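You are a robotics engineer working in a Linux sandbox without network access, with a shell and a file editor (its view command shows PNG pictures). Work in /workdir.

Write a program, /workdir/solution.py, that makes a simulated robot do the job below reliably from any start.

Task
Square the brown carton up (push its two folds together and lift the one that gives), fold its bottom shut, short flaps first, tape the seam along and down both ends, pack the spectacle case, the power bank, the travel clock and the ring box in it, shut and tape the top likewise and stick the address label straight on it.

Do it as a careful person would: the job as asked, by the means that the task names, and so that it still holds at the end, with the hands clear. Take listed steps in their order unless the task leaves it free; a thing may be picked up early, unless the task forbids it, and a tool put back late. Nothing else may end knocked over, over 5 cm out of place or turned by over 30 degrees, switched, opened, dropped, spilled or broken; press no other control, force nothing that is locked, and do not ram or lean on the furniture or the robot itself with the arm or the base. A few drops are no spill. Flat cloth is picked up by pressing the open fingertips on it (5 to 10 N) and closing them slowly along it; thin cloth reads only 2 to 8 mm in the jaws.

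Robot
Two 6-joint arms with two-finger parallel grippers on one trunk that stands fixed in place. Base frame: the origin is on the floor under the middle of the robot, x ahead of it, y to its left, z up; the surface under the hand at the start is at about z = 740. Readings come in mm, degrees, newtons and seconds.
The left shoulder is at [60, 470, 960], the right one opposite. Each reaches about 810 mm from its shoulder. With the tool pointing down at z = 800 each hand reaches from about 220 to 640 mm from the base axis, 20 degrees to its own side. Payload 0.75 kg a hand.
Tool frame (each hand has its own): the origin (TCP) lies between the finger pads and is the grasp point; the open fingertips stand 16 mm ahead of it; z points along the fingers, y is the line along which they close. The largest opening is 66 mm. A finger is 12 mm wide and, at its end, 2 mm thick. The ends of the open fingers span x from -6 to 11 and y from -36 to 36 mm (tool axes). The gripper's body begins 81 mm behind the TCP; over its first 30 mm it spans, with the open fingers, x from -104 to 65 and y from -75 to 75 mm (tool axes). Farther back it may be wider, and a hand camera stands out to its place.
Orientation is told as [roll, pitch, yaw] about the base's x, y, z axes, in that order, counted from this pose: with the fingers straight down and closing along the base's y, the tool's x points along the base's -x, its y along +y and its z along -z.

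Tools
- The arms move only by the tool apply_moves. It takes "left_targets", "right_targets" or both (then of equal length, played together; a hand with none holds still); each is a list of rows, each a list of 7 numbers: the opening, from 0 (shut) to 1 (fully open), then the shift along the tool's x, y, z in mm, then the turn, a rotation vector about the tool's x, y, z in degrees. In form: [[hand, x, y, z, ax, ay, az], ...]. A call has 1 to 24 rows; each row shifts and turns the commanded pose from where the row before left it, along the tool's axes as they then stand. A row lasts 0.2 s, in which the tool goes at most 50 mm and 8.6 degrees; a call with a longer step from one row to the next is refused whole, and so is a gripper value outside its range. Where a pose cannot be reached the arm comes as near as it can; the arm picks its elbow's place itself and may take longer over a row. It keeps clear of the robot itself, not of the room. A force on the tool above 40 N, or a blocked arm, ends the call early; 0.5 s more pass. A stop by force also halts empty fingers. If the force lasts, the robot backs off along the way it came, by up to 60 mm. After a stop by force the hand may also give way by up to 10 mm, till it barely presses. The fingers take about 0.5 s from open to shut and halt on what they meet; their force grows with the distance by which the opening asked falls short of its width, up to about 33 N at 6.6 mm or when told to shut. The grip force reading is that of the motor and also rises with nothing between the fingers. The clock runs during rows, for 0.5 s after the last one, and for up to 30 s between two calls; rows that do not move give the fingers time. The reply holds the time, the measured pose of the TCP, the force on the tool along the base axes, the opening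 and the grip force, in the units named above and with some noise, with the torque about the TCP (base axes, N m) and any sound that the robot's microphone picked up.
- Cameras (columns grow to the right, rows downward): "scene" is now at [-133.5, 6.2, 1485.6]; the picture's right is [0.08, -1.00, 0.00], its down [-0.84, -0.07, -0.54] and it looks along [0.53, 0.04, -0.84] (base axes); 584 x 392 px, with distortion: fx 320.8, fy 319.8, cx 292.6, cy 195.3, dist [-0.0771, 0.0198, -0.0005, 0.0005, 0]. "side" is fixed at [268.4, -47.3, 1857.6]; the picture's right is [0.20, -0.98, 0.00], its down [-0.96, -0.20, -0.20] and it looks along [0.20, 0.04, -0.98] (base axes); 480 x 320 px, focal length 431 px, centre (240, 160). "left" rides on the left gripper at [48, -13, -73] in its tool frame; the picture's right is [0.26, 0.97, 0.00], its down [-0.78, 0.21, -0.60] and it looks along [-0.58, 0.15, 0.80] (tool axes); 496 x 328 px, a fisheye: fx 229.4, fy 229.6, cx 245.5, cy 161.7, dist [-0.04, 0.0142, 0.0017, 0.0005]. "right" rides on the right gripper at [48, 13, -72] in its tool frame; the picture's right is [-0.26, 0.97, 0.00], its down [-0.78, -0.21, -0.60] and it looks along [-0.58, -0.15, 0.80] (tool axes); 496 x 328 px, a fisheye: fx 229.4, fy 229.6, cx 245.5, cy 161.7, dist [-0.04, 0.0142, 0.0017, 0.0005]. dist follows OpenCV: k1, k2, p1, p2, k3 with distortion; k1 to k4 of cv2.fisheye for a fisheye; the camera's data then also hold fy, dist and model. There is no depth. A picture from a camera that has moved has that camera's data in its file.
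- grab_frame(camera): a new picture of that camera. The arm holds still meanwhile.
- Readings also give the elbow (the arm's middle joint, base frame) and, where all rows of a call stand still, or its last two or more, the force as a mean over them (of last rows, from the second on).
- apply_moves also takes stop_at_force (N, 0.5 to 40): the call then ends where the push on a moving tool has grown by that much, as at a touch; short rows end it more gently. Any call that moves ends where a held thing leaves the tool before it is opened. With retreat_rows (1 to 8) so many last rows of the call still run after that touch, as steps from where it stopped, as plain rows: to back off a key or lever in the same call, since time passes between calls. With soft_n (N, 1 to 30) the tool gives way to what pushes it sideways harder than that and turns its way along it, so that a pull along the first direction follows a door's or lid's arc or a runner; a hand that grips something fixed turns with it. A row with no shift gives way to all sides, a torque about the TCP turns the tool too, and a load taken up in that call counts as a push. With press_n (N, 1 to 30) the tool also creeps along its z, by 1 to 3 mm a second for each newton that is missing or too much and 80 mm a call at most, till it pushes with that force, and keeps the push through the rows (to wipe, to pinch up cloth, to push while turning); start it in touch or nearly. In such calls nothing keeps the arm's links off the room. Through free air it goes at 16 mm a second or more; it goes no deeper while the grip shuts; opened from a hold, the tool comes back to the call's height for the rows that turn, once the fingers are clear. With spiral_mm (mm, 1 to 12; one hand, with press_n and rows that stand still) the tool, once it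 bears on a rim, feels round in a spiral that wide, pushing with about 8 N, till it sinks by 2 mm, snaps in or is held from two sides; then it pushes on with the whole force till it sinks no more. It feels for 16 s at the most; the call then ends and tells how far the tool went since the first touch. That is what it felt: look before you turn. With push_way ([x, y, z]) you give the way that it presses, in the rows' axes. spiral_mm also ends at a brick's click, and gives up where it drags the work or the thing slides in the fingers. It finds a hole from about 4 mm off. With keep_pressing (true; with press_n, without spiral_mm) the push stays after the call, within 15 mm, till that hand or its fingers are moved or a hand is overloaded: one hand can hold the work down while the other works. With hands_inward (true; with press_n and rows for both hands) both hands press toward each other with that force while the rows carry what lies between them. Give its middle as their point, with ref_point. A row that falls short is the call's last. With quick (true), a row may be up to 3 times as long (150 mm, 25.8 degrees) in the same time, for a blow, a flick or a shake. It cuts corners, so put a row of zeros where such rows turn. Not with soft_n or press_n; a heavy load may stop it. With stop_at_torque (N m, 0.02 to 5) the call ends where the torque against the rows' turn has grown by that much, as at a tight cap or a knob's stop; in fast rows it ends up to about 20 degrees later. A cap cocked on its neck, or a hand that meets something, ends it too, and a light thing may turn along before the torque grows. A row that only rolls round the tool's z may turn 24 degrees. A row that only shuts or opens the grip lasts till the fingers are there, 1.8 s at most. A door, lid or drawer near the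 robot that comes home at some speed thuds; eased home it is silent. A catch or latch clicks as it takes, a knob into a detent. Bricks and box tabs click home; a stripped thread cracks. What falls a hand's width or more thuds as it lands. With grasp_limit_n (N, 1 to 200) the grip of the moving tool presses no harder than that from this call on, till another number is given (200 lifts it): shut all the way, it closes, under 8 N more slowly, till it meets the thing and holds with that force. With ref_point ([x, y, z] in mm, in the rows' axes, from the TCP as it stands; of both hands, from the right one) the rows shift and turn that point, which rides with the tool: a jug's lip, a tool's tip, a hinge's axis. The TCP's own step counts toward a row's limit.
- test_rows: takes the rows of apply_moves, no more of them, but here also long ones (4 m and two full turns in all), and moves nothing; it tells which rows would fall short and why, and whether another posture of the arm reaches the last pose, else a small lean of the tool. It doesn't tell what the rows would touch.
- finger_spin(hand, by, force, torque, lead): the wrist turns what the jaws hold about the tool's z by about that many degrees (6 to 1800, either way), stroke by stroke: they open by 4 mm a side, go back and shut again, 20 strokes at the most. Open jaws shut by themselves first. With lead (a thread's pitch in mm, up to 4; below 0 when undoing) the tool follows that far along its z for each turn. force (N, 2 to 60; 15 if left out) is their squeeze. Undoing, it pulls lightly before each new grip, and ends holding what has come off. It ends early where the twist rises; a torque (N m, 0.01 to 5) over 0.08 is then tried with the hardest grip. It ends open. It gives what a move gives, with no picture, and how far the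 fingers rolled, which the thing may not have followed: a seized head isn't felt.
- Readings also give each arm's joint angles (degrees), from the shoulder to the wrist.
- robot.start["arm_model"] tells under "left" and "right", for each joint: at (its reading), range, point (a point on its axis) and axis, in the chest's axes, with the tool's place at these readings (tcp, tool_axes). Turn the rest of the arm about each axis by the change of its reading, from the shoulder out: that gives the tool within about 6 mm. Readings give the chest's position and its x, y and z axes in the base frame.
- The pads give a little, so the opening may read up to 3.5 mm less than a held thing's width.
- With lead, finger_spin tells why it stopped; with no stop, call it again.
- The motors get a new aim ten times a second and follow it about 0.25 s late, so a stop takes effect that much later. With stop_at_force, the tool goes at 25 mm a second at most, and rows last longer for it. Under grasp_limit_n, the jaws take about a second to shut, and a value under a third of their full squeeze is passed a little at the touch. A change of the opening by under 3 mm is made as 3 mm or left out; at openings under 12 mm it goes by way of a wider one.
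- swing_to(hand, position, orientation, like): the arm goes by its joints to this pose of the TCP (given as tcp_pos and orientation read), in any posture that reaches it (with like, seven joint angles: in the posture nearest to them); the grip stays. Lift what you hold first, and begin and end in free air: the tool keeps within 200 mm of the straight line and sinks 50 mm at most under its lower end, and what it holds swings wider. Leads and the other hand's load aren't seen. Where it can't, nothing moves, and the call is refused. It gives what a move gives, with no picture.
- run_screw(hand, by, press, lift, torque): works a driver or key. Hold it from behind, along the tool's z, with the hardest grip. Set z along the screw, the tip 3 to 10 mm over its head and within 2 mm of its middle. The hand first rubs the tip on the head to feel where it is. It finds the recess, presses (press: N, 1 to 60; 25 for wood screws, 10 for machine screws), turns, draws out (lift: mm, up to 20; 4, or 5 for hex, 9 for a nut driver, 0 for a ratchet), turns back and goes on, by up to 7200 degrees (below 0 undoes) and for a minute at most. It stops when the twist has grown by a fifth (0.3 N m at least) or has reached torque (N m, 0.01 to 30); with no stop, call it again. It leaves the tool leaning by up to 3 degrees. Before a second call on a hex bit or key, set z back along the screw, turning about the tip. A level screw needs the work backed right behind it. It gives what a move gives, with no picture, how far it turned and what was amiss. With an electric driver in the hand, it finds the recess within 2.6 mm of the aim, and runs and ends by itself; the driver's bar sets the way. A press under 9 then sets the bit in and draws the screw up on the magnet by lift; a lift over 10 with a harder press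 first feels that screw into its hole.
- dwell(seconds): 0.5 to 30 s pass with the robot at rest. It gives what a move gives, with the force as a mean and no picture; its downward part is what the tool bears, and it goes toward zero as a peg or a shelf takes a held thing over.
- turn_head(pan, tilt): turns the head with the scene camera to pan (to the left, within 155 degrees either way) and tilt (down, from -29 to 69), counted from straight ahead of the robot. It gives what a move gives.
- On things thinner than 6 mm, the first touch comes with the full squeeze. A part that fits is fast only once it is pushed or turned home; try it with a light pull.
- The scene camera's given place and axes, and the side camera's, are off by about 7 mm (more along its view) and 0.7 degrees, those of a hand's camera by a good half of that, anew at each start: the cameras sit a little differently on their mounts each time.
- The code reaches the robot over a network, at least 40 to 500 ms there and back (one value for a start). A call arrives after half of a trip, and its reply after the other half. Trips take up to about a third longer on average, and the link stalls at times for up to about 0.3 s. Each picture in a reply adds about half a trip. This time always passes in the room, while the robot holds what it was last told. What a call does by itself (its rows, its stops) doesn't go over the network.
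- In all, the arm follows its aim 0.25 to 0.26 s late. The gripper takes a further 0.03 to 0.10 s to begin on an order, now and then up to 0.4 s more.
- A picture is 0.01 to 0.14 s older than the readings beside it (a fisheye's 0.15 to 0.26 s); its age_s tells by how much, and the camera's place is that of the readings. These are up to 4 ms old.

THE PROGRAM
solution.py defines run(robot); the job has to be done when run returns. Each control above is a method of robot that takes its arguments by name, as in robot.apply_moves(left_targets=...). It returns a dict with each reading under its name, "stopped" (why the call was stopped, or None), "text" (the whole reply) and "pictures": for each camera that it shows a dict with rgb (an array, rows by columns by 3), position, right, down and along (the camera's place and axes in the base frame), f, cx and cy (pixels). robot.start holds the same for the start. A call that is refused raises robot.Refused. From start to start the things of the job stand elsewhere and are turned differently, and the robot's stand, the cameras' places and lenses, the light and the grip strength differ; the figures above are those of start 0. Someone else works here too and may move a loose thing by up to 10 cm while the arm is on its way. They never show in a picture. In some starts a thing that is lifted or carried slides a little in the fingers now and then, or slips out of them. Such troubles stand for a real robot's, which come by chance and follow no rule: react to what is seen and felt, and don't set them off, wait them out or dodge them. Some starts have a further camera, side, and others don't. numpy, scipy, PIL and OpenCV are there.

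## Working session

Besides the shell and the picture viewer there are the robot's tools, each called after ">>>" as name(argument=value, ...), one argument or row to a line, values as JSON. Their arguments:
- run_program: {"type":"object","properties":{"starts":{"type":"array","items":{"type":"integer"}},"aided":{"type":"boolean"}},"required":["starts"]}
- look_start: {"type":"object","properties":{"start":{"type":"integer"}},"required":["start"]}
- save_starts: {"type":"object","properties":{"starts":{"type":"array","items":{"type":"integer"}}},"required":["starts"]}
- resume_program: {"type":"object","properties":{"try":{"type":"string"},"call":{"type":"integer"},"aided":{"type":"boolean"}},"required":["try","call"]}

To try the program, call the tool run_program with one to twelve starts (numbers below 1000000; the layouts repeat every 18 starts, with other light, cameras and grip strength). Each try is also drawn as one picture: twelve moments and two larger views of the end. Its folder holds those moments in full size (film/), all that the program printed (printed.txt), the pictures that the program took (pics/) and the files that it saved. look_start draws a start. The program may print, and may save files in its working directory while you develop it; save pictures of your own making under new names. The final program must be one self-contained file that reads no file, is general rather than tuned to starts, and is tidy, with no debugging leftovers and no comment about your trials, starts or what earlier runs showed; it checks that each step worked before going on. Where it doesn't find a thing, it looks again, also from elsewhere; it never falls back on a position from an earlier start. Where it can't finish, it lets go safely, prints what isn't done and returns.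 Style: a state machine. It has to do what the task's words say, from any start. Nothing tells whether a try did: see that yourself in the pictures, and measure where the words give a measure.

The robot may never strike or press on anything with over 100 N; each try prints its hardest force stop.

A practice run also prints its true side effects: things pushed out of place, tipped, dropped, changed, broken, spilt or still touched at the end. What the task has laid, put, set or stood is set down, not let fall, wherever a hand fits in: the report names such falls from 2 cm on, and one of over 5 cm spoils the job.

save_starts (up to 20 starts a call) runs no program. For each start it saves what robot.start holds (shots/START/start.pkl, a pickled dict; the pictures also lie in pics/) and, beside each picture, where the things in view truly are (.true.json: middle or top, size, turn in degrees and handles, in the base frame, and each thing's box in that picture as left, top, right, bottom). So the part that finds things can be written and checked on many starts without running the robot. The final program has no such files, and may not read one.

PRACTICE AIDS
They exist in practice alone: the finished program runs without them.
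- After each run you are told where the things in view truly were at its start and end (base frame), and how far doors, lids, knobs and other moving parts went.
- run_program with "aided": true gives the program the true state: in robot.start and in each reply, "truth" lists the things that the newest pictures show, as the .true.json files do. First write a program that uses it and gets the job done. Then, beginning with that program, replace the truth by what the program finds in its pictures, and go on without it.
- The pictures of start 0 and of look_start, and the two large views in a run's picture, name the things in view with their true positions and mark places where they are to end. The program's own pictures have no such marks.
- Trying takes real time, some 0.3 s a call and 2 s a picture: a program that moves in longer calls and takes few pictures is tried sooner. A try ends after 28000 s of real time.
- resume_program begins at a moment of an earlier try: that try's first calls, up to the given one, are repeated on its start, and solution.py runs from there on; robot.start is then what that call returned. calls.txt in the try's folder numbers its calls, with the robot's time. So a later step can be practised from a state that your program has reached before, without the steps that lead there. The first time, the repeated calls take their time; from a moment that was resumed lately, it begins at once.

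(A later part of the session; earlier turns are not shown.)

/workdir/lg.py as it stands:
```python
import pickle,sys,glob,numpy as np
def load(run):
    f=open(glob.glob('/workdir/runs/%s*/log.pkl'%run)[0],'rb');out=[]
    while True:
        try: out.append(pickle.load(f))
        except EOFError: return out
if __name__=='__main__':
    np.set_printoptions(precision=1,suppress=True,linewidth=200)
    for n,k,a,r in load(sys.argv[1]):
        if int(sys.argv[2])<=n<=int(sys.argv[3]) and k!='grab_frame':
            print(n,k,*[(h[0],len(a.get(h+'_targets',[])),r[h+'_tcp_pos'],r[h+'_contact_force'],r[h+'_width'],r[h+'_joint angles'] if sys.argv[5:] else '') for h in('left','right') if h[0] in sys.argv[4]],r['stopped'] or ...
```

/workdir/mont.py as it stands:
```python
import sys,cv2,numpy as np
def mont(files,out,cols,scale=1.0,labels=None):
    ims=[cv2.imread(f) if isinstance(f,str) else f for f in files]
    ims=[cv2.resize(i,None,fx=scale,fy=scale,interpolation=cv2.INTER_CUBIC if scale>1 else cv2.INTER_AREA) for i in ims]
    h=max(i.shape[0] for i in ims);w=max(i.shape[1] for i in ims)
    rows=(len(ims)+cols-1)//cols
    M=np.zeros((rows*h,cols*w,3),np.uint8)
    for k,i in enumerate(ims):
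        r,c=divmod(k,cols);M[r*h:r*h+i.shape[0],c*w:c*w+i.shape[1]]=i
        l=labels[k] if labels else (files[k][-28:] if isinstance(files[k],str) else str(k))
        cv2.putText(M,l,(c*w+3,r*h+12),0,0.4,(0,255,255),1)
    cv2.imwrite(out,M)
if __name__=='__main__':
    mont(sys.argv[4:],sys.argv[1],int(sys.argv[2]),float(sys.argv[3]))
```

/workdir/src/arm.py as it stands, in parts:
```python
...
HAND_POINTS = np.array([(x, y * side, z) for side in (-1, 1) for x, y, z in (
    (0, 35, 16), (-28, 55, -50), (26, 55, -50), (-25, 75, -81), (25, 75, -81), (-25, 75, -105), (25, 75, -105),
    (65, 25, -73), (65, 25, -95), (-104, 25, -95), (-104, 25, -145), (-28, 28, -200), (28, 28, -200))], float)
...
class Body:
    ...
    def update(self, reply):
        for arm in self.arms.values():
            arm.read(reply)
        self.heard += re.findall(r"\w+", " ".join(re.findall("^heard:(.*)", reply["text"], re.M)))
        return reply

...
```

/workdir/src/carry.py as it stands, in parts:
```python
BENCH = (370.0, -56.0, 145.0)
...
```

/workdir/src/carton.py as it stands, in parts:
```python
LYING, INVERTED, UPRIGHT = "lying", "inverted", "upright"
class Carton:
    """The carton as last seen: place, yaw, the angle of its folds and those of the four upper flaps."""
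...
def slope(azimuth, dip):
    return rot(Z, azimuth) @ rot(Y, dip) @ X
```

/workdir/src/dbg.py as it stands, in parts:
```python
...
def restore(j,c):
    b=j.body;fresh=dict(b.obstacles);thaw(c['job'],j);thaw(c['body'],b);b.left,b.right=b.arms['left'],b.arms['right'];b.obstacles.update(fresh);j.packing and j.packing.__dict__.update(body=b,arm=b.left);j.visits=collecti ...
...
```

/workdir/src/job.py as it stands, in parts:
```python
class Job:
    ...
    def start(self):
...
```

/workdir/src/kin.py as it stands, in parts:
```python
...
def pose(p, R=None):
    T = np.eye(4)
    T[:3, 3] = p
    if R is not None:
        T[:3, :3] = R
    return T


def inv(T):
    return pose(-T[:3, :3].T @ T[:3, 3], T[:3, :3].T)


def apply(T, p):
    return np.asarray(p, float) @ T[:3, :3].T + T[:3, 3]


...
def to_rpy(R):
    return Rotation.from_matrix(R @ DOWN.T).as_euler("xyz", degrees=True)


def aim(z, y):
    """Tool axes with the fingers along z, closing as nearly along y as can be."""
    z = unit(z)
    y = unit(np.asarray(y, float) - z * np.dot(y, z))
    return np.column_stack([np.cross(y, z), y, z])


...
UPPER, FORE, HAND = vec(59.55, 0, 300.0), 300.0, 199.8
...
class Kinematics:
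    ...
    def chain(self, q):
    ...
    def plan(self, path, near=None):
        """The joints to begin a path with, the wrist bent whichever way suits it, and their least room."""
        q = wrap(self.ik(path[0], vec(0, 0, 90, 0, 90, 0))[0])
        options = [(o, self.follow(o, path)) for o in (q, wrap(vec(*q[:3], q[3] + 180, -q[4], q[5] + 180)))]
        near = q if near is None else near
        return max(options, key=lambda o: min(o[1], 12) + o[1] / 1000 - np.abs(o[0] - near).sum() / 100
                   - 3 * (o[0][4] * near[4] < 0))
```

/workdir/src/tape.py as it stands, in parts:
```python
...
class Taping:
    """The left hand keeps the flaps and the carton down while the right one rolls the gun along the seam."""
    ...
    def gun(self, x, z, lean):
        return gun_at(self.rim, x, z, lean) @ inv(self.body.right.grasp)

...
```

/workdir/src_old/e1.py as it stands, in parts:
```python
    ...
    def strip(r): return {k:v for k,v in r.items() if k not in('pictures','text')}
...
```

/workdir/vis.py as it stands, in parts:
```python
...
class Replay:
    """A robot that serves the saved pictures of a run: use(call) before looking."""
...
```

```bash
cd /workdir; cat runs/094_start49/printed.txt | cut -c1-140; sed -n '/== take_gun/,/== lay_gun/p' runs/094_start49/notes.txt | head -64 | cut -c1-100; python3 lg.py 094_start49 231 236 lr | cut -c1-250
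```

```text
cal 1.03 0.24
  seat [  3.3   0.8 -10.3] 0.62/70
234 row 4 (right hand): the force on the tool passed its limit at 40 N (the readings are
LIMIT right [ 13.9  47.   22.6  45.3  97.4 -20.6] 2
FAILED tape: the roller did not meet the wall 261
ROOM right -0.0932681416251171 [ 15.2  41.7  32.5  35.9  88.9 -30. ]
TIGHT 267 right -24 carton 8 [50 28 30 -7 90 -7]
  seat [ 3.   3.1 12. ] 0.74/75
  seat [  6.1   3.3 -10.1] 0.66/84
ROOM right 3.793495094099171 [ 31.9  18.2 151.1 -33.  -71.7 171.2]
ROOM left 2.4297844719276327 [ 39.8  -4.5 149.7 -18.1  10.5  24.9]
  power left [650.2 449.9  95.5] 0.48 0.22/4
FAILED take_good: the power bank was moved 412
  seat [ 0.5  2.3 -5.3] 0.57/29
  seat [-0.4  2.6  7.2] 0.71/45
  seat [-3.   1.5  4.5] 0.78/36
ROOM right 3.428284112697469 [ 57.5 -14.4 132.1  -4.6  22.6   6.5]
  seat [ 1.2  0.6 -3.8] 0.69/74
  seat [ 6.9  4.1 -5.5] 0.63/80
  label right [ 637.8 -379.4  -25.8] 0.55/6
FAILED peel_label: the label stayed on its feeder 688
  label scene [ 834.9 -187.3   -3.2] 0.30/6
  label right [ 392.7 -462.7  -29.3] 0.42/8
  label right [ 392.7 -462.7  -29.3] 0.00/0
FAILED peel_label: the label was moved 701
  label scene [ 834.9 -187.3   -3.2] 0.30/6
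  label right [ 404.9 -467.4  -29.6] 0.53/10
  label right [ 404.9 -467.4  -29.6] 0.00/0
FAILED peel_label: the label was moved 712
  label scene [ 834.9 -187.2   -3.2] 0.30/6
  label right [ 393.1 -457.9  -30.2] 0.40/8
  label right [ 732.1 -192.8   14.4] 0.73/27
  label right [ 732.9 -186.2    6.7] 0.15/8
  label right [ 330.7 -101.6  -30.4] 0.17/4
FAILED smooth_label: the label is not on the carton 751
  label right [333.5 -89.5 -26.8] 0.14/4
FAILED smooth_label: the label is not on the carton 758
  label right [335.3 -91.  -20.1] 0.14/4
FAILED smooth_label: the label is not on the carton 765
  label right [334.8 -93.2 -22.9] 0.10/3
FAILED smooth_label: the label is not on the carton 772
not done: stick the label on straight
== take_gun 203
== tape 218
  see 364 -60 147 90 0.89/72
#233 [-148  -52  -32] [-147  -54] [0 0]
#235 [-137  -52  -32] [-137  -66] [0 0]
#236 [-136  -52  -32] [-134  -68] [-3 -2]
#237 [-134  -39  -32] [-125  -43] [-13  -8]
#238 [-125  -40  -32] [-124  -52] [-15  -9]
#239 [-124  -20  -32] [-123  -29] [-15  -9] rip
#240 [-123   -3  -32] [-124  -18] [-15  -9] rip
#241 [-124   19  -32] [-126    3] [-15  -9] rip
#242 [-136    4  -32] [-136  -10] [0 0]
#244 [-113   10    5] [-128    3] [0 0] rip
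#245 [-97  10   5] [-118    7] [0 0]
#246 [-91  10   5] [-113    8] [0 0]
#247 [-91  12   5] [-113    7] [-17   2]
#248 [-20  13   8] [-21   3] [-4  0] snap
#254 [120  13  12] [122   1] [0 0]
#255 [121  13  25] [121   8] [0 0]
#257 [132  -7  60] [130 -15] [0 0]
#258 [136  -8  60] [128 -13] [0 0]
#259 [128  -5  60] [114 -11] [ 3 -5]
#260 [114   1  60] [101  -6] [  8 -13]
#261 [101  -6  60] [ 88 -14] [ 13 -23]
  see 368 -65 148 88 0.77/55
#281 [-148  -52  -32] [-148  -64] [0 0]
#282 [-137  -52  -32] [-144  -64] [0 0]
#283 [-136  -52  -32] [-138  -64] [-7 -5]
#284 [-138  -41  -32] [-125  -46] [-22 -14]
#285 [-125  -35  -32] [-122  -46] [-27 -17]
#286 [-122  -13  -32] [-118  -25] [-34 -21]
#287 [-118    9  -32] [-116   -5] [-39 -24] rip
#288 [-116   32  -32] [-108   29] [-39 -25]
#289 [-136    4  -32] [-134   10] [0 0] rip
#291 [-113   10    5] [-116   14] [0 0] rip
#292 [-113   12    5] [-113   14] [-4  0]
#293 [-20  13   8] [-22  15] [-4  0] rip rip
#299 [120  13  12] [125   1] [-4  1] rip rip rip
#300 [121  13  25] [122   8] [0 0]
#302 [132  -7  60] [132 -13] [0 0]
#303 [136  -8  60] [130  -9] [ 2 -3]
#304 [130  -5  60] [117 -11] [ 12 -20] rip
#305 [117  11  60] [109   2] [ 19 -32]
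#306 [109  12  60] [103   4] [ 23 -37]
#307 [103   4  60] [98 -1] [ 25 -42]
#308 [98 -7 60] [93  1] [ 27 -45] snap
#309 [ 93 -12  50] [90 -2] [ 34 -40]
#310 [165 -52  30] [166 -59] [0 0]
#311 [190  60  16] [188  55] [0 0]
  heard rrrrrrrrrs
== lay_gun 314
== take_gun 589
== tape 604
  see 356 -61 143 90 0.87/52
#618 [-148  -52  -32] [-145  -52] [0 0]
#619 [-137  -52  -32] [-137  -55] [0 0]
#620 [-136  -52  -32] [-134  -55] [-3 -2] rip
#621 [-134  -49  -32] [-124  -51] [-15  -9]
#622 [-124  -42  -32] [-122  -47] [-17 -11]
#623 [-122  -24  -32] [-119  -30] [-28 -17] snap rip
#624 [-119   -2  -32] [-116   -9] [-32 -20] rip
#625 [-116   20  -32] [-114   12] [-34 -21]
#626 [-136    4  -32] [-136    3] [0 0] rip
#628 [-113   10    5] [-112   15] [0 0]
231 apply_moves ('l', 4, [298.6, -10.7, 948.7], [2.1, -4.3, 13.5], 64.9, '') ('r', 0, [592.7, -202.3, 1072.5], [5.5, 1.1, -3.6], 21.6, '') 
232 apply_moves ('l', 2, [298.8, -10.3, 946.9], [2.8, -5.4, 17.1], 64.9, '') ('r', 0, [592.6, -202.3, 1072.6], [5.5, 0.7, -3.2], 21.6, '') 
233 apply_moves ('l', 8, [298.8, -10.1, 947.1], [0.3, 0.8, 10.2], 64.9, '') ('r', 8, [600.1, -205.0, 1022.7], [-25.5, -4.5, -10.5], 21.6, '') 
234 apply_moves ('l', 5, [298.9, -10.1, 947.3], [-0.7, 0.2, 4.5], 65.1, '') ('r', 5, [596.2, -201.5, 1003.9], [-21.4, -4.9, -8.5], 21.6, '') stopped in row 4 (right hand): the force on the tool passed its limit at 40 N (the readings are from after th
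235 apply_moves ('l', 16, [299.0, -10.2, 947.0], [-1.5, 0.5, 12.9], 65.1, '') ('r', 16, [594.7, -199.4, 1008.0], [15.8, 3.9, -2.1], 21.6, '') 
236 apply_moves ('l', 3, [298.8, -10.8, 947.0], [-0.7, -7.0, 18.5], 65.1, '') ('r', 3, [592.5, -199.0, 1005.6], [-6.6, -3.8, -11.4], 21.9, '') 
```

```bash
cd /workdir; cat > a1.py <<'E'
from vis import *
r=Replay('094_start49');b=r.b;a=b.right
restore(r.j,pickle.load(open(sorted(glob.glob(r.dir+'/k_take_gun*'))[0],'rb')));a=b.right
def G(t): return pose((45,0,0),aim(slope(0,90-t),-Y))
L=np.linalg.norm(UPPER)+FORE
for t in (55,50,45,40,35,30):
    a.grasp=inv(G(t));out=[]
    for st in (INVERTED,UPRIGHT):
            c=Carton(st,*BENCH,90);w=Taping(b,c)
            P=[w.gun(*p) for p in w.COURSE];q,room=a.kin.plan(P)
            print(t,st[:3],round(room),[round(L-np.linalg.norm(T[:3,3]-HAND*T[:3,2]-a.kin.shoulder)) for T in P])
import subprocess
for d in sorted(glob.glob('/workdir/runs/09[234]*')):
    lg=loadlog(os.path.basename(d));g=[x['right_grip_force'] for n,k,_,x in lg if k=='apply_moves' and 21<x['right_width']<23 and x['right_grip_force']>15]
    print(os.path.basename(d),np.median(g) if g else None,[l.strip()[5:30] for l in open(d+'/printed.txt') if 'seat' in l][:2])
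E
python3 a1.py
```

```text
55 inv 8 [18, 23, 8, 71, 67, 11, 23, 55, 8]
55 upr 13 [51, 45, 38, 118, 113, 29, 33, 85, 56]
50 inv 23 [34, 39, 24, 88, 84, 28, 40, 72, 25]
50 upr 17 [66, 61, 54, 134, 130, 46, 50, 101, 73]
45 inv 27 [50, 55, 41, 104, 101, 45, 57, 88, 42]
45 upr 20 [81, 76, 70, 150, 147, 63, 66, 117, 90]
40 inv 30 [66, 71, 57, 120, 118, 62, 74, 105, 59]
40 upr 23 [96, 91, 86, 166, 164, 80, 83, 133, 106]
35 inv 31 [81, 87, 74, 136, 135, 80, 91, 121, 76]
35 upr 15 [110, 105, 101, 181, 180, 97, 99, 148, 122]
30 inv 23 [96, 102, 90, 152, 152, 97, 108, 137, 92]
30 upr 7 [124, 119, 116, 195, 195, 113, 115, 162, 138]
092_start21 32.9 ['198   seat [ 1.4  2.  -9.', '[-5.6 -0.8  0.9] 0.71/32']
092_start22 None []
092_start31 None []
092_start34 None []
093_start22 None []
094_start21 32.9 ['[ 0.9 -0.7 -3.8] 0.62/68', '[ 3.5  1.2 -7.7] 0.44/56']
094_start27 33.0 ['[ 1.  -7.8 -8.1] 0.46/51', '[ 2.4  6.7 -2.1] 0.48/57']
094_start29 33.0 ['[ 2.9  4.2 -3.6] 0.75/101', '[ 4.7  0.8 -1. ] 0.69/48']
094_start40 33.1 ['[ 2.4  3.7 -2.6] 0.41/52', '[-4.   2.7  1.1] 0.58/41']
094_start49 24.0 ['[  3.3   0.8 -10.3] 0.62/', '[ 3.   3.1 12. ] 0.74/75']
094_start52 30.0 ['[ 1.2  3.  -0.1] 0.61/63', '[ 3.2  3.3 -1.1] 0.43/49']
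```

```bash
cd /workdir; cat runs/094_start52/printed.txt | tail -22 | cut -c1-140; tail -12 runs/094_start52/notes.txt; cat > a1.py <<'E'
from vis import *
from mont import mont
ims=[];L=[]
for run in ('094_start52','094_start40','094_start49'):
    r=Replay(run);n0=int(glob.glob(r.dir+'/k_peel_label*')[0].split('_')[-1][:-4])
    ks=[k for k,i in enumerate(r.grabs) if r.log[i][0]>n0 and 'right' in r.files[k]][:2]
    for k in ks: ims.append(cv2.imread(r.files[k]));L.append('%s %d'%(run,r.log[r.grabs[k]][0]))
    for n,k,a,x in r.log:
        if n0<n<=r.log[r.grabs[ks[1]]][0] and n>r.log[r.grabs[ks[0]]][0]-2 and k!='grab_frame': print(n,x['right_tcp_pos'],x['right_orientation'],x['right_width'],x['right_contact_force'])
mont([ims[i] for i in (0,2,4,1,3,5)],'v/m.png',3,.87,[L[i] for i in (0,2,4,1,3,5)])
E
python3 a1.py
```

```text
cal 1.04 0.24
  seat [ 1.2  3.  -0.1] 0.61/63
  seat [ 3.2  3.3 -1.1] 0.43/49
  spect left [330.  217.2 170. ] 0.59 0.51/21
FAILED take_good: the spectacle case was moved 305
  spect left [326.5 217.9 170.7] 0.92 0.34/28
  seat [-2.   3.   0.8] 0.83/44
  seat [ 2.4 -0.5  3.4] 0.75/43
ROOM right 3.112418738542715 [ 56.1 -14.2 132.1  -2.   22.4   2.8]
  seat [ 3.4  3.3 -4.2] 0.41/48
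FAILED peel_label: the label stayed on its feeder 619
POSTURE right [  4.4  17.4  45.9   1.7 122.6   1.1] [ 5. -8. 92.  0. 90.  0.]
FAILED peel_label: the label stayed on its feeder 645
POSTURE right [  4.5  17.6  45.7   1.7 122.5   1.4] [ 5. -8. 92.  0. 90.  0.]
FAILED peel_label: the label stayed on its feeder 671
POSTURE right [  4.3  17.5  45.6   1.7 122.9   1.6] [ 5. -8. 92.  0. 90.  0.]
FAILED peel_label: the label stayed on its feeder 697
POSTURE right [  4.   17.6  46.8   1.6 122.3   1.3] [ 5. -8. 92.  0. 90.  0.]
not done: stick the label on straight
  see 362 -65 145 88 0.84/74
  tape [22 22 21 22 21 21 20 20 19 19 19]
  tape [16 16 16]
  tape [21 20 22]
== peel_label 600
  flips {1: np.float64(20.01475397368594), -1: np.float64(20.03600619292604)}
  see 361 -65 145 89 81 90 85 90 0.86/73
  flips {1: np.float64(20.068364001915427), -1: np.float64(20.09085779030619)}
  see 360 -65 145 89 79 90 84 90 0.87/74
  flips {1: np.float64(20.065232440215198), -1: np.float64(20.08762074641396)}
  see 360 -65 145 89 79 90 84 90 0.88/75
  flips {1: np.float64(20.07800937287621), -1: np.float64(20.100550770070015)}
603 [571.1, -390.0, 915.2] [-35.8, -2.1, 91.7] 65.7 [2.2, 0.7, 0.8]
605 [572.3, -393.6, 886.9] [-43.7, -2.1, 91.6] 26.7 [1.9, 0.7, 3.0]
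606 [558.6, -395.0, 868.5] [-42.2, -2.1, 91.7] 26.7 [-1.9, -0.3, 2.8]
607 [549.1, -396.8, 858.9] [-41.2, -1.8, 91.7] 26.7 [-9.0, -3.7, 2.9]
608 [540.9, -399.0, 850.2] [-40.1, -1.9, 91.7] 26.7 [-6.5, -1.2, 2.5]
609 [532.3, -399.8, 840.6] [-39.3, -1.8, 92.1] 26.7 [-2.1, 1.0, 1.0]
610 [552.2, -398.6, 809.5] [-38.9, -2.1, 91.6] 26.7 [-4.7, -0.2, 2.6]
611 [558.6, -396.0, 809.1] [-40.1, -2.5, 91.9] 26.7 [-5.6, 0.6, 2.4]
612 [563.8, -395.1, 806.1] [-41.1, -2.5, 92.4] 26.7 [-7.4, 0.7, 1.4]
613 [567.2, -394.0, 803.4] [-41.9, -2.9, 92.3] 26.7 [-6.5, 0.0, 2.6]
614 [569.2, -392.2, 798.9] [-42.3, -3.5, 92.3] 26.7 [-6.8, 0.2, 1.8]
615 [570.0, -392.2, 799.5] [-42.6, -3.3, 92.6] 0.0 [-3.6, -1.6, 1.3]
616 [603.9, -404.4, 877.5] [-41.8, 0.8, 90.4] 0.0 [-1.8, -0.5, -8.1]
617 [602.0, -406.4, 875.7] [-41.4, 0.8, 89.8] 0.0 [8.3, -0.2, -4.1]
618 [601.5, -406.9, 875.5] [-41.3, 1.0, 89.8] 0.0 [7.7, 0.4, -4.5]
596 [584.6, -354.3, 911.9] [-33.3, -0.9, 82.7] 65.5 [-4.5, -2.1, -2.0]
598 [596.0, -359.2, 852.4] [-56.0, -1.2, 81.4] 26.5 [2.3, 0.2, -1.5]
599 [595.2, -359.3, 849.2] [-56.0, -0.9, 81.6] 26.5 [1.3, 0.5, -0.6]
600 [623.3, -363.4, 827.6] [-55.7, -0.7, 81.6] 26.5 [-6.5, -0.9, -0.4]
601 [625.0, -362.9, 829.1] [-55.8, -0.8, 81.5] 26.5 [-2.5, -0.9, -0.5]
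602 [625.7, -361.4, 830.1] [-56.2, -1.2, 81.7] 26.5 [1.2, 1.1, -0.3]
603 [624.9, -361.5, 828.9] [-56.1, -1.3, 81.9] 26.5 [0.9, 1.0, -0.1]
604 [624.3, -363.2, 828.3] [-55.7, -0.9, 81.5] 26.5 [-2.3, -1.3, 1.3]
605 [628.1, -362.2, 841.1] [-57.3, -1.2, 81.7] 0.0 [-4.0, -1.1, 8.4]
606 [621.9, -363.9, 911.8] [-54.4, -0.6, 81.2] 0.0 [0.3, -0.6, -5.7]
607 [621.9, -363.4, 912.5] [-54.5, -0.5, 81.3] 0.0 [-0.4, 0.3, -1.6]
608 [621.6, -363.5, 912.2] [-54.3, -0.5, 81.2] 0.0 [-1.7, 0.5, -1.0]
677 [558.7, -320.1, 914.0] [34.4, 0.7, -118.8] 65.8 [2.1, -1.0, 1.2]
679 [563.8, -326.9, 849.4] [55.5, 1.2, -119.7] 26.9 [5.0, 2.0, -1.5]
680 [562.8, -323.9, 849.3] [55.9, 1.2, -119.6] 26.9 [-1.6, -1.1, 0.3]
681 [562.5, -323.5, 847.6] [55.3, 1.0, -119.2] 26.9 [-2.3, -1.1, 0.8]
682 [588.6, -335.7, 826.0] [55.5, 0.9, -119.1] 26.9 [2.6, 3.0, -1.0]
683 [588.4, -336.9, 826.5] [55.7, 0.8, -119.4] 26.9 [-2.1, -1.3, -0.8]
684 [589.7, -337.2, 831.6] [56.3, 0.8, -119.4] 3.0 [-6.2, -1.6, 5.5]
685 [586.2, -337.0, 913.0] [54.8, 0.8, -119.8] 0.0 [1.1, -0.3, -7.7]
686 [586.1, -336.7, 912.8] [54.7, 0.4, -119.5] 0.0 [4.0, 3.0, -0.7]
687 [586.2, -336.7, 912.9] [54.7, 0.5, -119.5] 0.0 [4.5, 2.5, -1.2]
```

View /workdir/v/m.png

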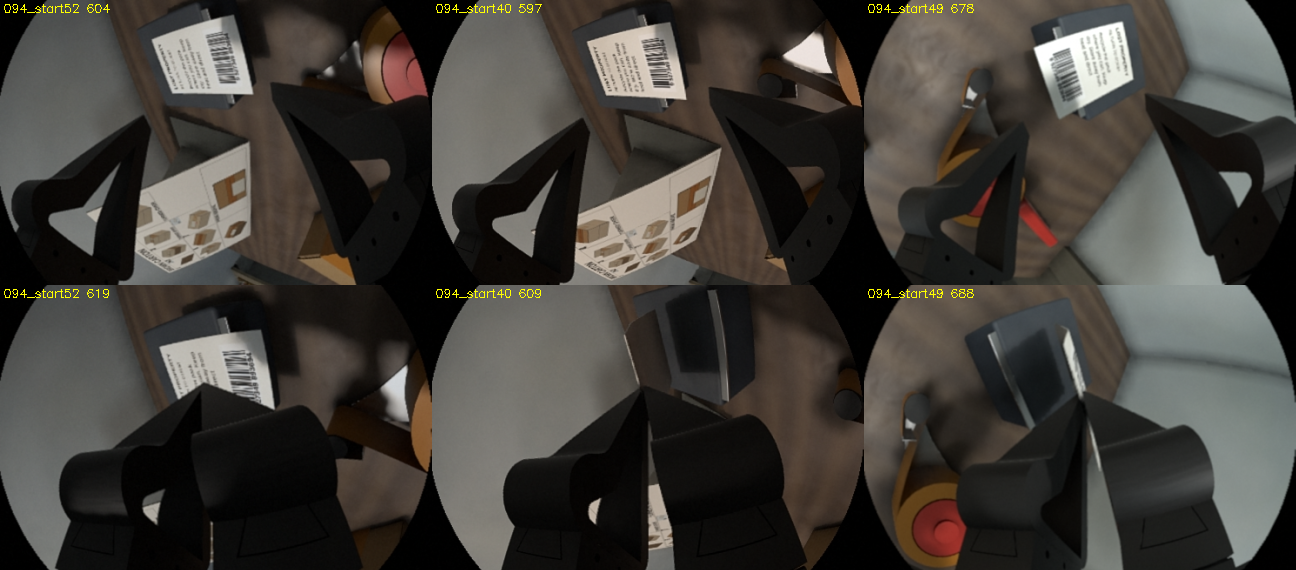

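```bash
cd /workdir; python3 - <<'E'
from lg import load
import numpy as np,pickle
np.set_printoptions(precision=1,suppress=True,linewidth=200)
for run,a0,a1 in (('094_start52',598,624),('094_start40',596,600)):
  for n,k,a,r in load(run):
    if a0<=n<=a1 and k!='grab_frame' and n not in range(606,613): print(n,k[:5],len(a.get('right_targets',[])),np.array(r['right_joint angles']),r['right']['goal'],[l[:150] for l in r['text'].split('\n') if 'short' in l or 'reach' in l or 'limit' in l])
s=pickle.load(open('shots/16/start.pkl','rb'));print([j['range'] for j in s['arm_model']['right']['joints']] if 'joints' in s['arm_model']['right'] else s['arm_model']['right'])
E
```

```text
598 apply 16 [   5.    -7.8    0.    91.  -144.3  -73.    -4.1] [   5.    -8.2   91.4 -144.5  -73.1   -4. ] []
599 swing 0 [ 5.  -7.8  0.  92.   2.2 89.3  0.2] [   5.    -8.2   91.4 -144.5  -73.1   -4. ] []
600 apply 7 [ -9.7 -20.1   0.   79.8   2.1  89.4   0.6] [-10.  -20.2  79.4   2.2  89.8   0.5] []
602 apply 24 [ 10.2  16.6   0.  104.1  -8.4  23.7 -74.3] [ 10.1  16.7 104.4  -8.3  23.8 -74.3] []
603 dwell 0 [ 10.2  16.6   0.  104.2  -8.3  23.7 -74.4] [ 10.1  16.7 104.4  -8.3  23.8 -74.3] []
605 apply 8 [ 10.2  18.5   0.  111.8 -35.9   7.6 -46.7] [  10.    25.3  119.7 -164.1   20.7   80.8] ["right hand out of reach, approached as far as the arm can: row 3 (row 3: the arm can't take that pose from this posture; short by 6.0 mm and 1.0 degre"]
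613 apply 3 [   9.6   29.5    0.   113.6 -150.8    5.8   68.2] [   9.5   31.7  112.8 -164.8   20.1   81.1] []
614 apply 3 [   9.6   30.4    0.   113.4 -159.4    6.6   77.2] [   9.5   31.7  112.8 -164.8   20.1   81.1] []
615 apply 5 [   9.6   30.5    0.   113.3 -159.6    6.8   77.1] [   9.5   31.7  112.8 -164.8   20.1   81.1] []
616 apply 24 [  9.2  24.4   0.  103.1 -30.4  12.9 -54.1] [   9.6   18.9  111.4 -139.3    7.1   55.1] []
617 apply 1 [  9.2  24.3   0.  103.3 -31.3  13.2 -52.9] [   9.6   18.9  111.4 -139.3    7.1   55.1] []
618 dwell 0 [  9.2  24.3   0.  103.4 -31.4  13.4 -52.9] [   9.6   18.9  111.4 -139.3    7.1   55.1] []
620 apply 0 [  9.2  24.3   0.  103.4 -31.4  13.5 -52.9] [   9.6   18.9  111.4 -139.3    7.1   55.1] []
621 apply 3 [  9.1  24.2   0.  103.5 -31.8  13.1 -52.6] [   9.6   18.9  111.4 -139.3    7.1   55.1] []
622 apply 24 [  5.6  17.4   0.   59.7 -26.9  96.8  -1.9] [  6.   -2.1  96.  -29.8  71.1  12.8] []
623 apply 9 [  4.4  17.2   0.   45.3   3.9 122.4   1.6] [ 5.  -8.2 91.4  2.2 89.8  0.5] []
624 swing 0 [ 4.8 -7.   0.  90.6  2.5 90.4  0.5] [ 5.  -8.2 91.4  2.2 89.8  0.5] []
596 dwell 0 [ 17.   22.    0.   95.2 -22.8  33.7 -49.6] [ 16.9  22.4  95.3 -22.8  33.2 -49.6] []
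598 apply 8 [  19.8   29.5    0.   109.8 -116.6   25.5   46.6] [  19.6   30.1  109.9 -118.    25.5   47.8] []
599 apply 3 [  19.7   29.9    0.   110.  -117.8   25.7   47.6] [  19.6   30.1  109.9 -118.    25.5   47.8] []
600 apply 11 [  17.9   36.     0.   103.2 -118.3   24.3   46.7] [  17.9   36.1  103.1 -119.    24.2   47.5] []
{'at': [63.19, 32.73, 0.0, 51.64, 0.05, 96.47, 63.1], 'range': [[-175.0, 175.0], [-104.0, 70.0], [0.0, 0.0], [2.0, 178.0], [-175.0, 175.0], [-105.0, 126.0], [-175.0, 175.0]], 'point': [[60.0, -470.0, -48.1], [60.0, -470.0, 0.0], [60.0, -470.0, 0.0], [155.8, -280.5, 220.2], [245.5, -102.9, 239.7], [290.4, -14.0, 249.5], [289.6, -15.4, 144.8]], 'axis': [[0.0, 0.0, 1.0], [-0.8925, 0.451, 0.0], [0.0, 0.0, 0.0], [-0.8925, 0.451, 0.0], [0.4488, 0.8882, 0.098], [-0.8926, 0.4509, 0.0008], [-0.0074, -0.0128, -0.9999]], 'slides': [False, False, False, False, False, False, False], 'tcp': [289.0, -16.6, 49.8], 'tool_axes': [[-1.0, -0.0009, 0.0066], [-0.001, 0.9999, -0.0128], [-0.0066, -0.0128, -0.9999]]}
```

```bash
cd /workdir; python3 - <<'E'
from lg import load
import glob,os,re,collections
for d in sorted(glob.glob('runs/09[2-4]*'))+['runs/088_start2']:
    run=os.path.basename(d);L=load(run)
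    hit=[(n,l) for n,k,a,r in L for l in r['text'].split('\n') if 'out of reach' in l]
    print(run,[n for n,l in hit][:12])
    if run=='094_start52': print(hit[0][1])
keys=collections.Counter(re.sub(r'[-\d.]+','#',l.split(':')[0])[:60] for d in glob.glob('runs/094*') for n,k,a,r in load(os.path.basename(d)) for l in r['text'].split('\n'))
print([ (k,v) for k,v in keys.items() if not k.startswith(('left_','right_'))])
E
```

```text
092_start21 []
092_start22 []
092_start31 []
092_start34 []
093_start22 []
094_start21 []
094_start27 []
094_start29 []
094_start40 []
094_start49 []
094_start52 [605, 631, 657, 683]
right hand out of reach, approached as far as the arm can: row 3 (row 3: the arm can't take that pose from this posture; short by 6.0 mm and 1.0 degrees)
088_start2 []
[('t', 2842), ('chest position', 2842), ('chest axes', 2842), ('head pan, tilt', 2842), ("left joints allow a turn about the tool's z of", 1937), ("right joints allow a turn about the tool's z of", 1866), ('taken', 479), ('the right forearm leant on something, up to # N', 29), ('hardest press of base, trunk or arm so far', 79), ('stops so far', 578), ('stopped in row # (right hand)', 21), ('heard', 105), ('right hand out of reach, approached as far as the arm can', 4)]
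```

```bash
cd /workdir; python3 - <<'E'
from lg import load
import glob,os,re,collections
for d in sorted(glob.glob('runs/09[2-4]*'))+['runs/088_start2']:
    run=os.path.basename(d);L=load(run)
    hit=[(n,re.findall(r'(\d+) N',l)[0]) for n,k,a,r in L for l in r['text'].split('\n') if 'leant' in l]
    if hit: print(run,hit[:14],[l for l in L[-1][3]['text'].split('\n') if 'hardest press' in l])
L=load('094_start52')
import numpy as np
np.set_printoptions(precision=1,suppress=True,linewidth=200)
for n,k,a,r in L:
    if n in (603,605,606,607,610,622,623,624): print(n,r['right']['command'][:3,3],r['right_tcp_pos'],r['right']['trim'])
E
```

```text
092_start34 [(104, '42'), (105, '13'), (106, '16'), (107, '16'), (113, '45'), (114, '26'), (115, '10'), (116, '9'), (122, '45'), (123, '13'), (124, '13'), (125, '8'), (131, '45'), (132, '14')] ['hardest press of base, trunk or arm so far: 43 N']
094_start27 [(202, '18'), (203, '30'), (204, '36'), (205, '38'), (206, '39'), (207, '20'), (208, '11'), (209, '10'), (268, '17'), (269, '33'), (270, '6'), (271, '42'), (272, '35'), (274, '36')] ['hardest press of base, trunk or arm so far: 46 N']
094_start52 [(584, '9'), (585, '10'), (586, '6'), (587, '6'), (588, '10')] []
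603 [ 573.4 -390.5  927.3] [571.1, -390.0, 915.2] [0. 0. 0. 0. 0. 0.]
605 [ 577.2 -399.   859.7] [572.3, -393.6, 886.9] [0. 0. 0. 0. 0. 0.]
606 [ 571.4 -401.   847.7] [558.6, -395.0, 868.5] [-0.1  1.   1.  -1.   1.   1. ]
607 [ 565.3 -403.   836.1] [549.1, -396.8, 858.9] [-0.3  2.   2.  -2.   2.   2. ]
610 [ 580.2 -403.8  792.9] [552.2, -398.6, 809.5] [-0.5  4.   4.  -4.   4.   4. ]
622 [ 467.4 -522.7 1091.5] [521.9, -515.0, 1118.0] [0. 0. 0. 0. 0. 0.]
623 [ 395.8 -433.1 1109.4] [452.3, -428.3, 1169.1] [0. 0. 0. 0. 0. 0.]
624 [ 395.8 -433.1 1109.4] [399.5, -432.8, 1100.3] [0. 0. 0. 0. 0. 0.]
```

```bash
cd /workdir; cat > a1.py <<'E'
from vis import *
r=Replay('094_start52');b=r.b;a=b.right
restore(r.j,pickle.load(open(sorted(glob.glob(r.dir+'/k_lay_gun*'))[-1],'rb')));a=b.right;print(r.j.gun)
for n,k,ar,x in r.log:
    if k=='grab_frame': continue
    if n in range(581,590):
        b.update(x);T,J,ax=a.kin.chain(a.q)
        P=apply(T,HAND_POINTS)
        print(n,a.q.round(),'el',J[2].round(),'wr',J[3].round(),'hand ymin',P[P[:,1].argmin()].round(),a.force.round(),to_rpy(T[:3,:3]).round())
E
python3 a1.py
```

```text
[ 398.  -515.3   56.6]
581 [-24.  10. 128.  60.  53.  56.] el [ 161. -516. 1245.] wr [ 346. -597. 1023.] hand ymin [ 349. -641.  911.] [ 1.  0. -4.] [   0.   45. -123.]
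582 [-24.  10. 128.  60.  53.  56.] el [ 161. -516. 1245.] wr [ 346. -597. 1023.] hand ymin [ 348. -640.  911.] [ 1.  0. -5.] [   0.   45. -123.]
584 [-27.  29. 129.  77.  50.  29.] el [ 234. -559. 1195.] wr [ 337. -608.  918.] hand ymin [ 344. -644.  803.] [-0.  1. -3.] [   0.   49. -123.]
585 [-27.  32. 129.  80.  50.  25.] el [ 246. -564. 1184.] wr [ 336. -607.  901.] hand ymin [ 344. -644.  786.] [ 0.  0. -1.] [   1.   49. -122.]
586 [-27.  32. 129.  80.  50.  25.] el [ 247. -564. 1183.] wr [ 336. -607.  900.] hand ymin [ 343. -644.  786.] [-5.  5.  2.] [   1.   49. -122.]
587 [-27.  32. 129.  80.  50.  25.] el [ 247. -564. 1183.] wr [ 337. -608.  900.] hand ymin [ 343. -644.  786.] [-5.  5.  1.] [   0.   49. -123.]
588 [-27.  15. 130.  68.  54.  45.] el [ 180. -532. 1235.] wr [ 336. -609.  991.] hand ymin [ 343. -645.  876.] [-0.  1. -2.] [   0.   49. -123.]
589 [ 5. -8. 92. 67. 54. 45.] el [  78. -469. 1266.] wr [ 375. -444. 1297.] hand ymin [ 488. -464. 1260.] [-6. -1. -7.] [ 74.  26. -42.]
```

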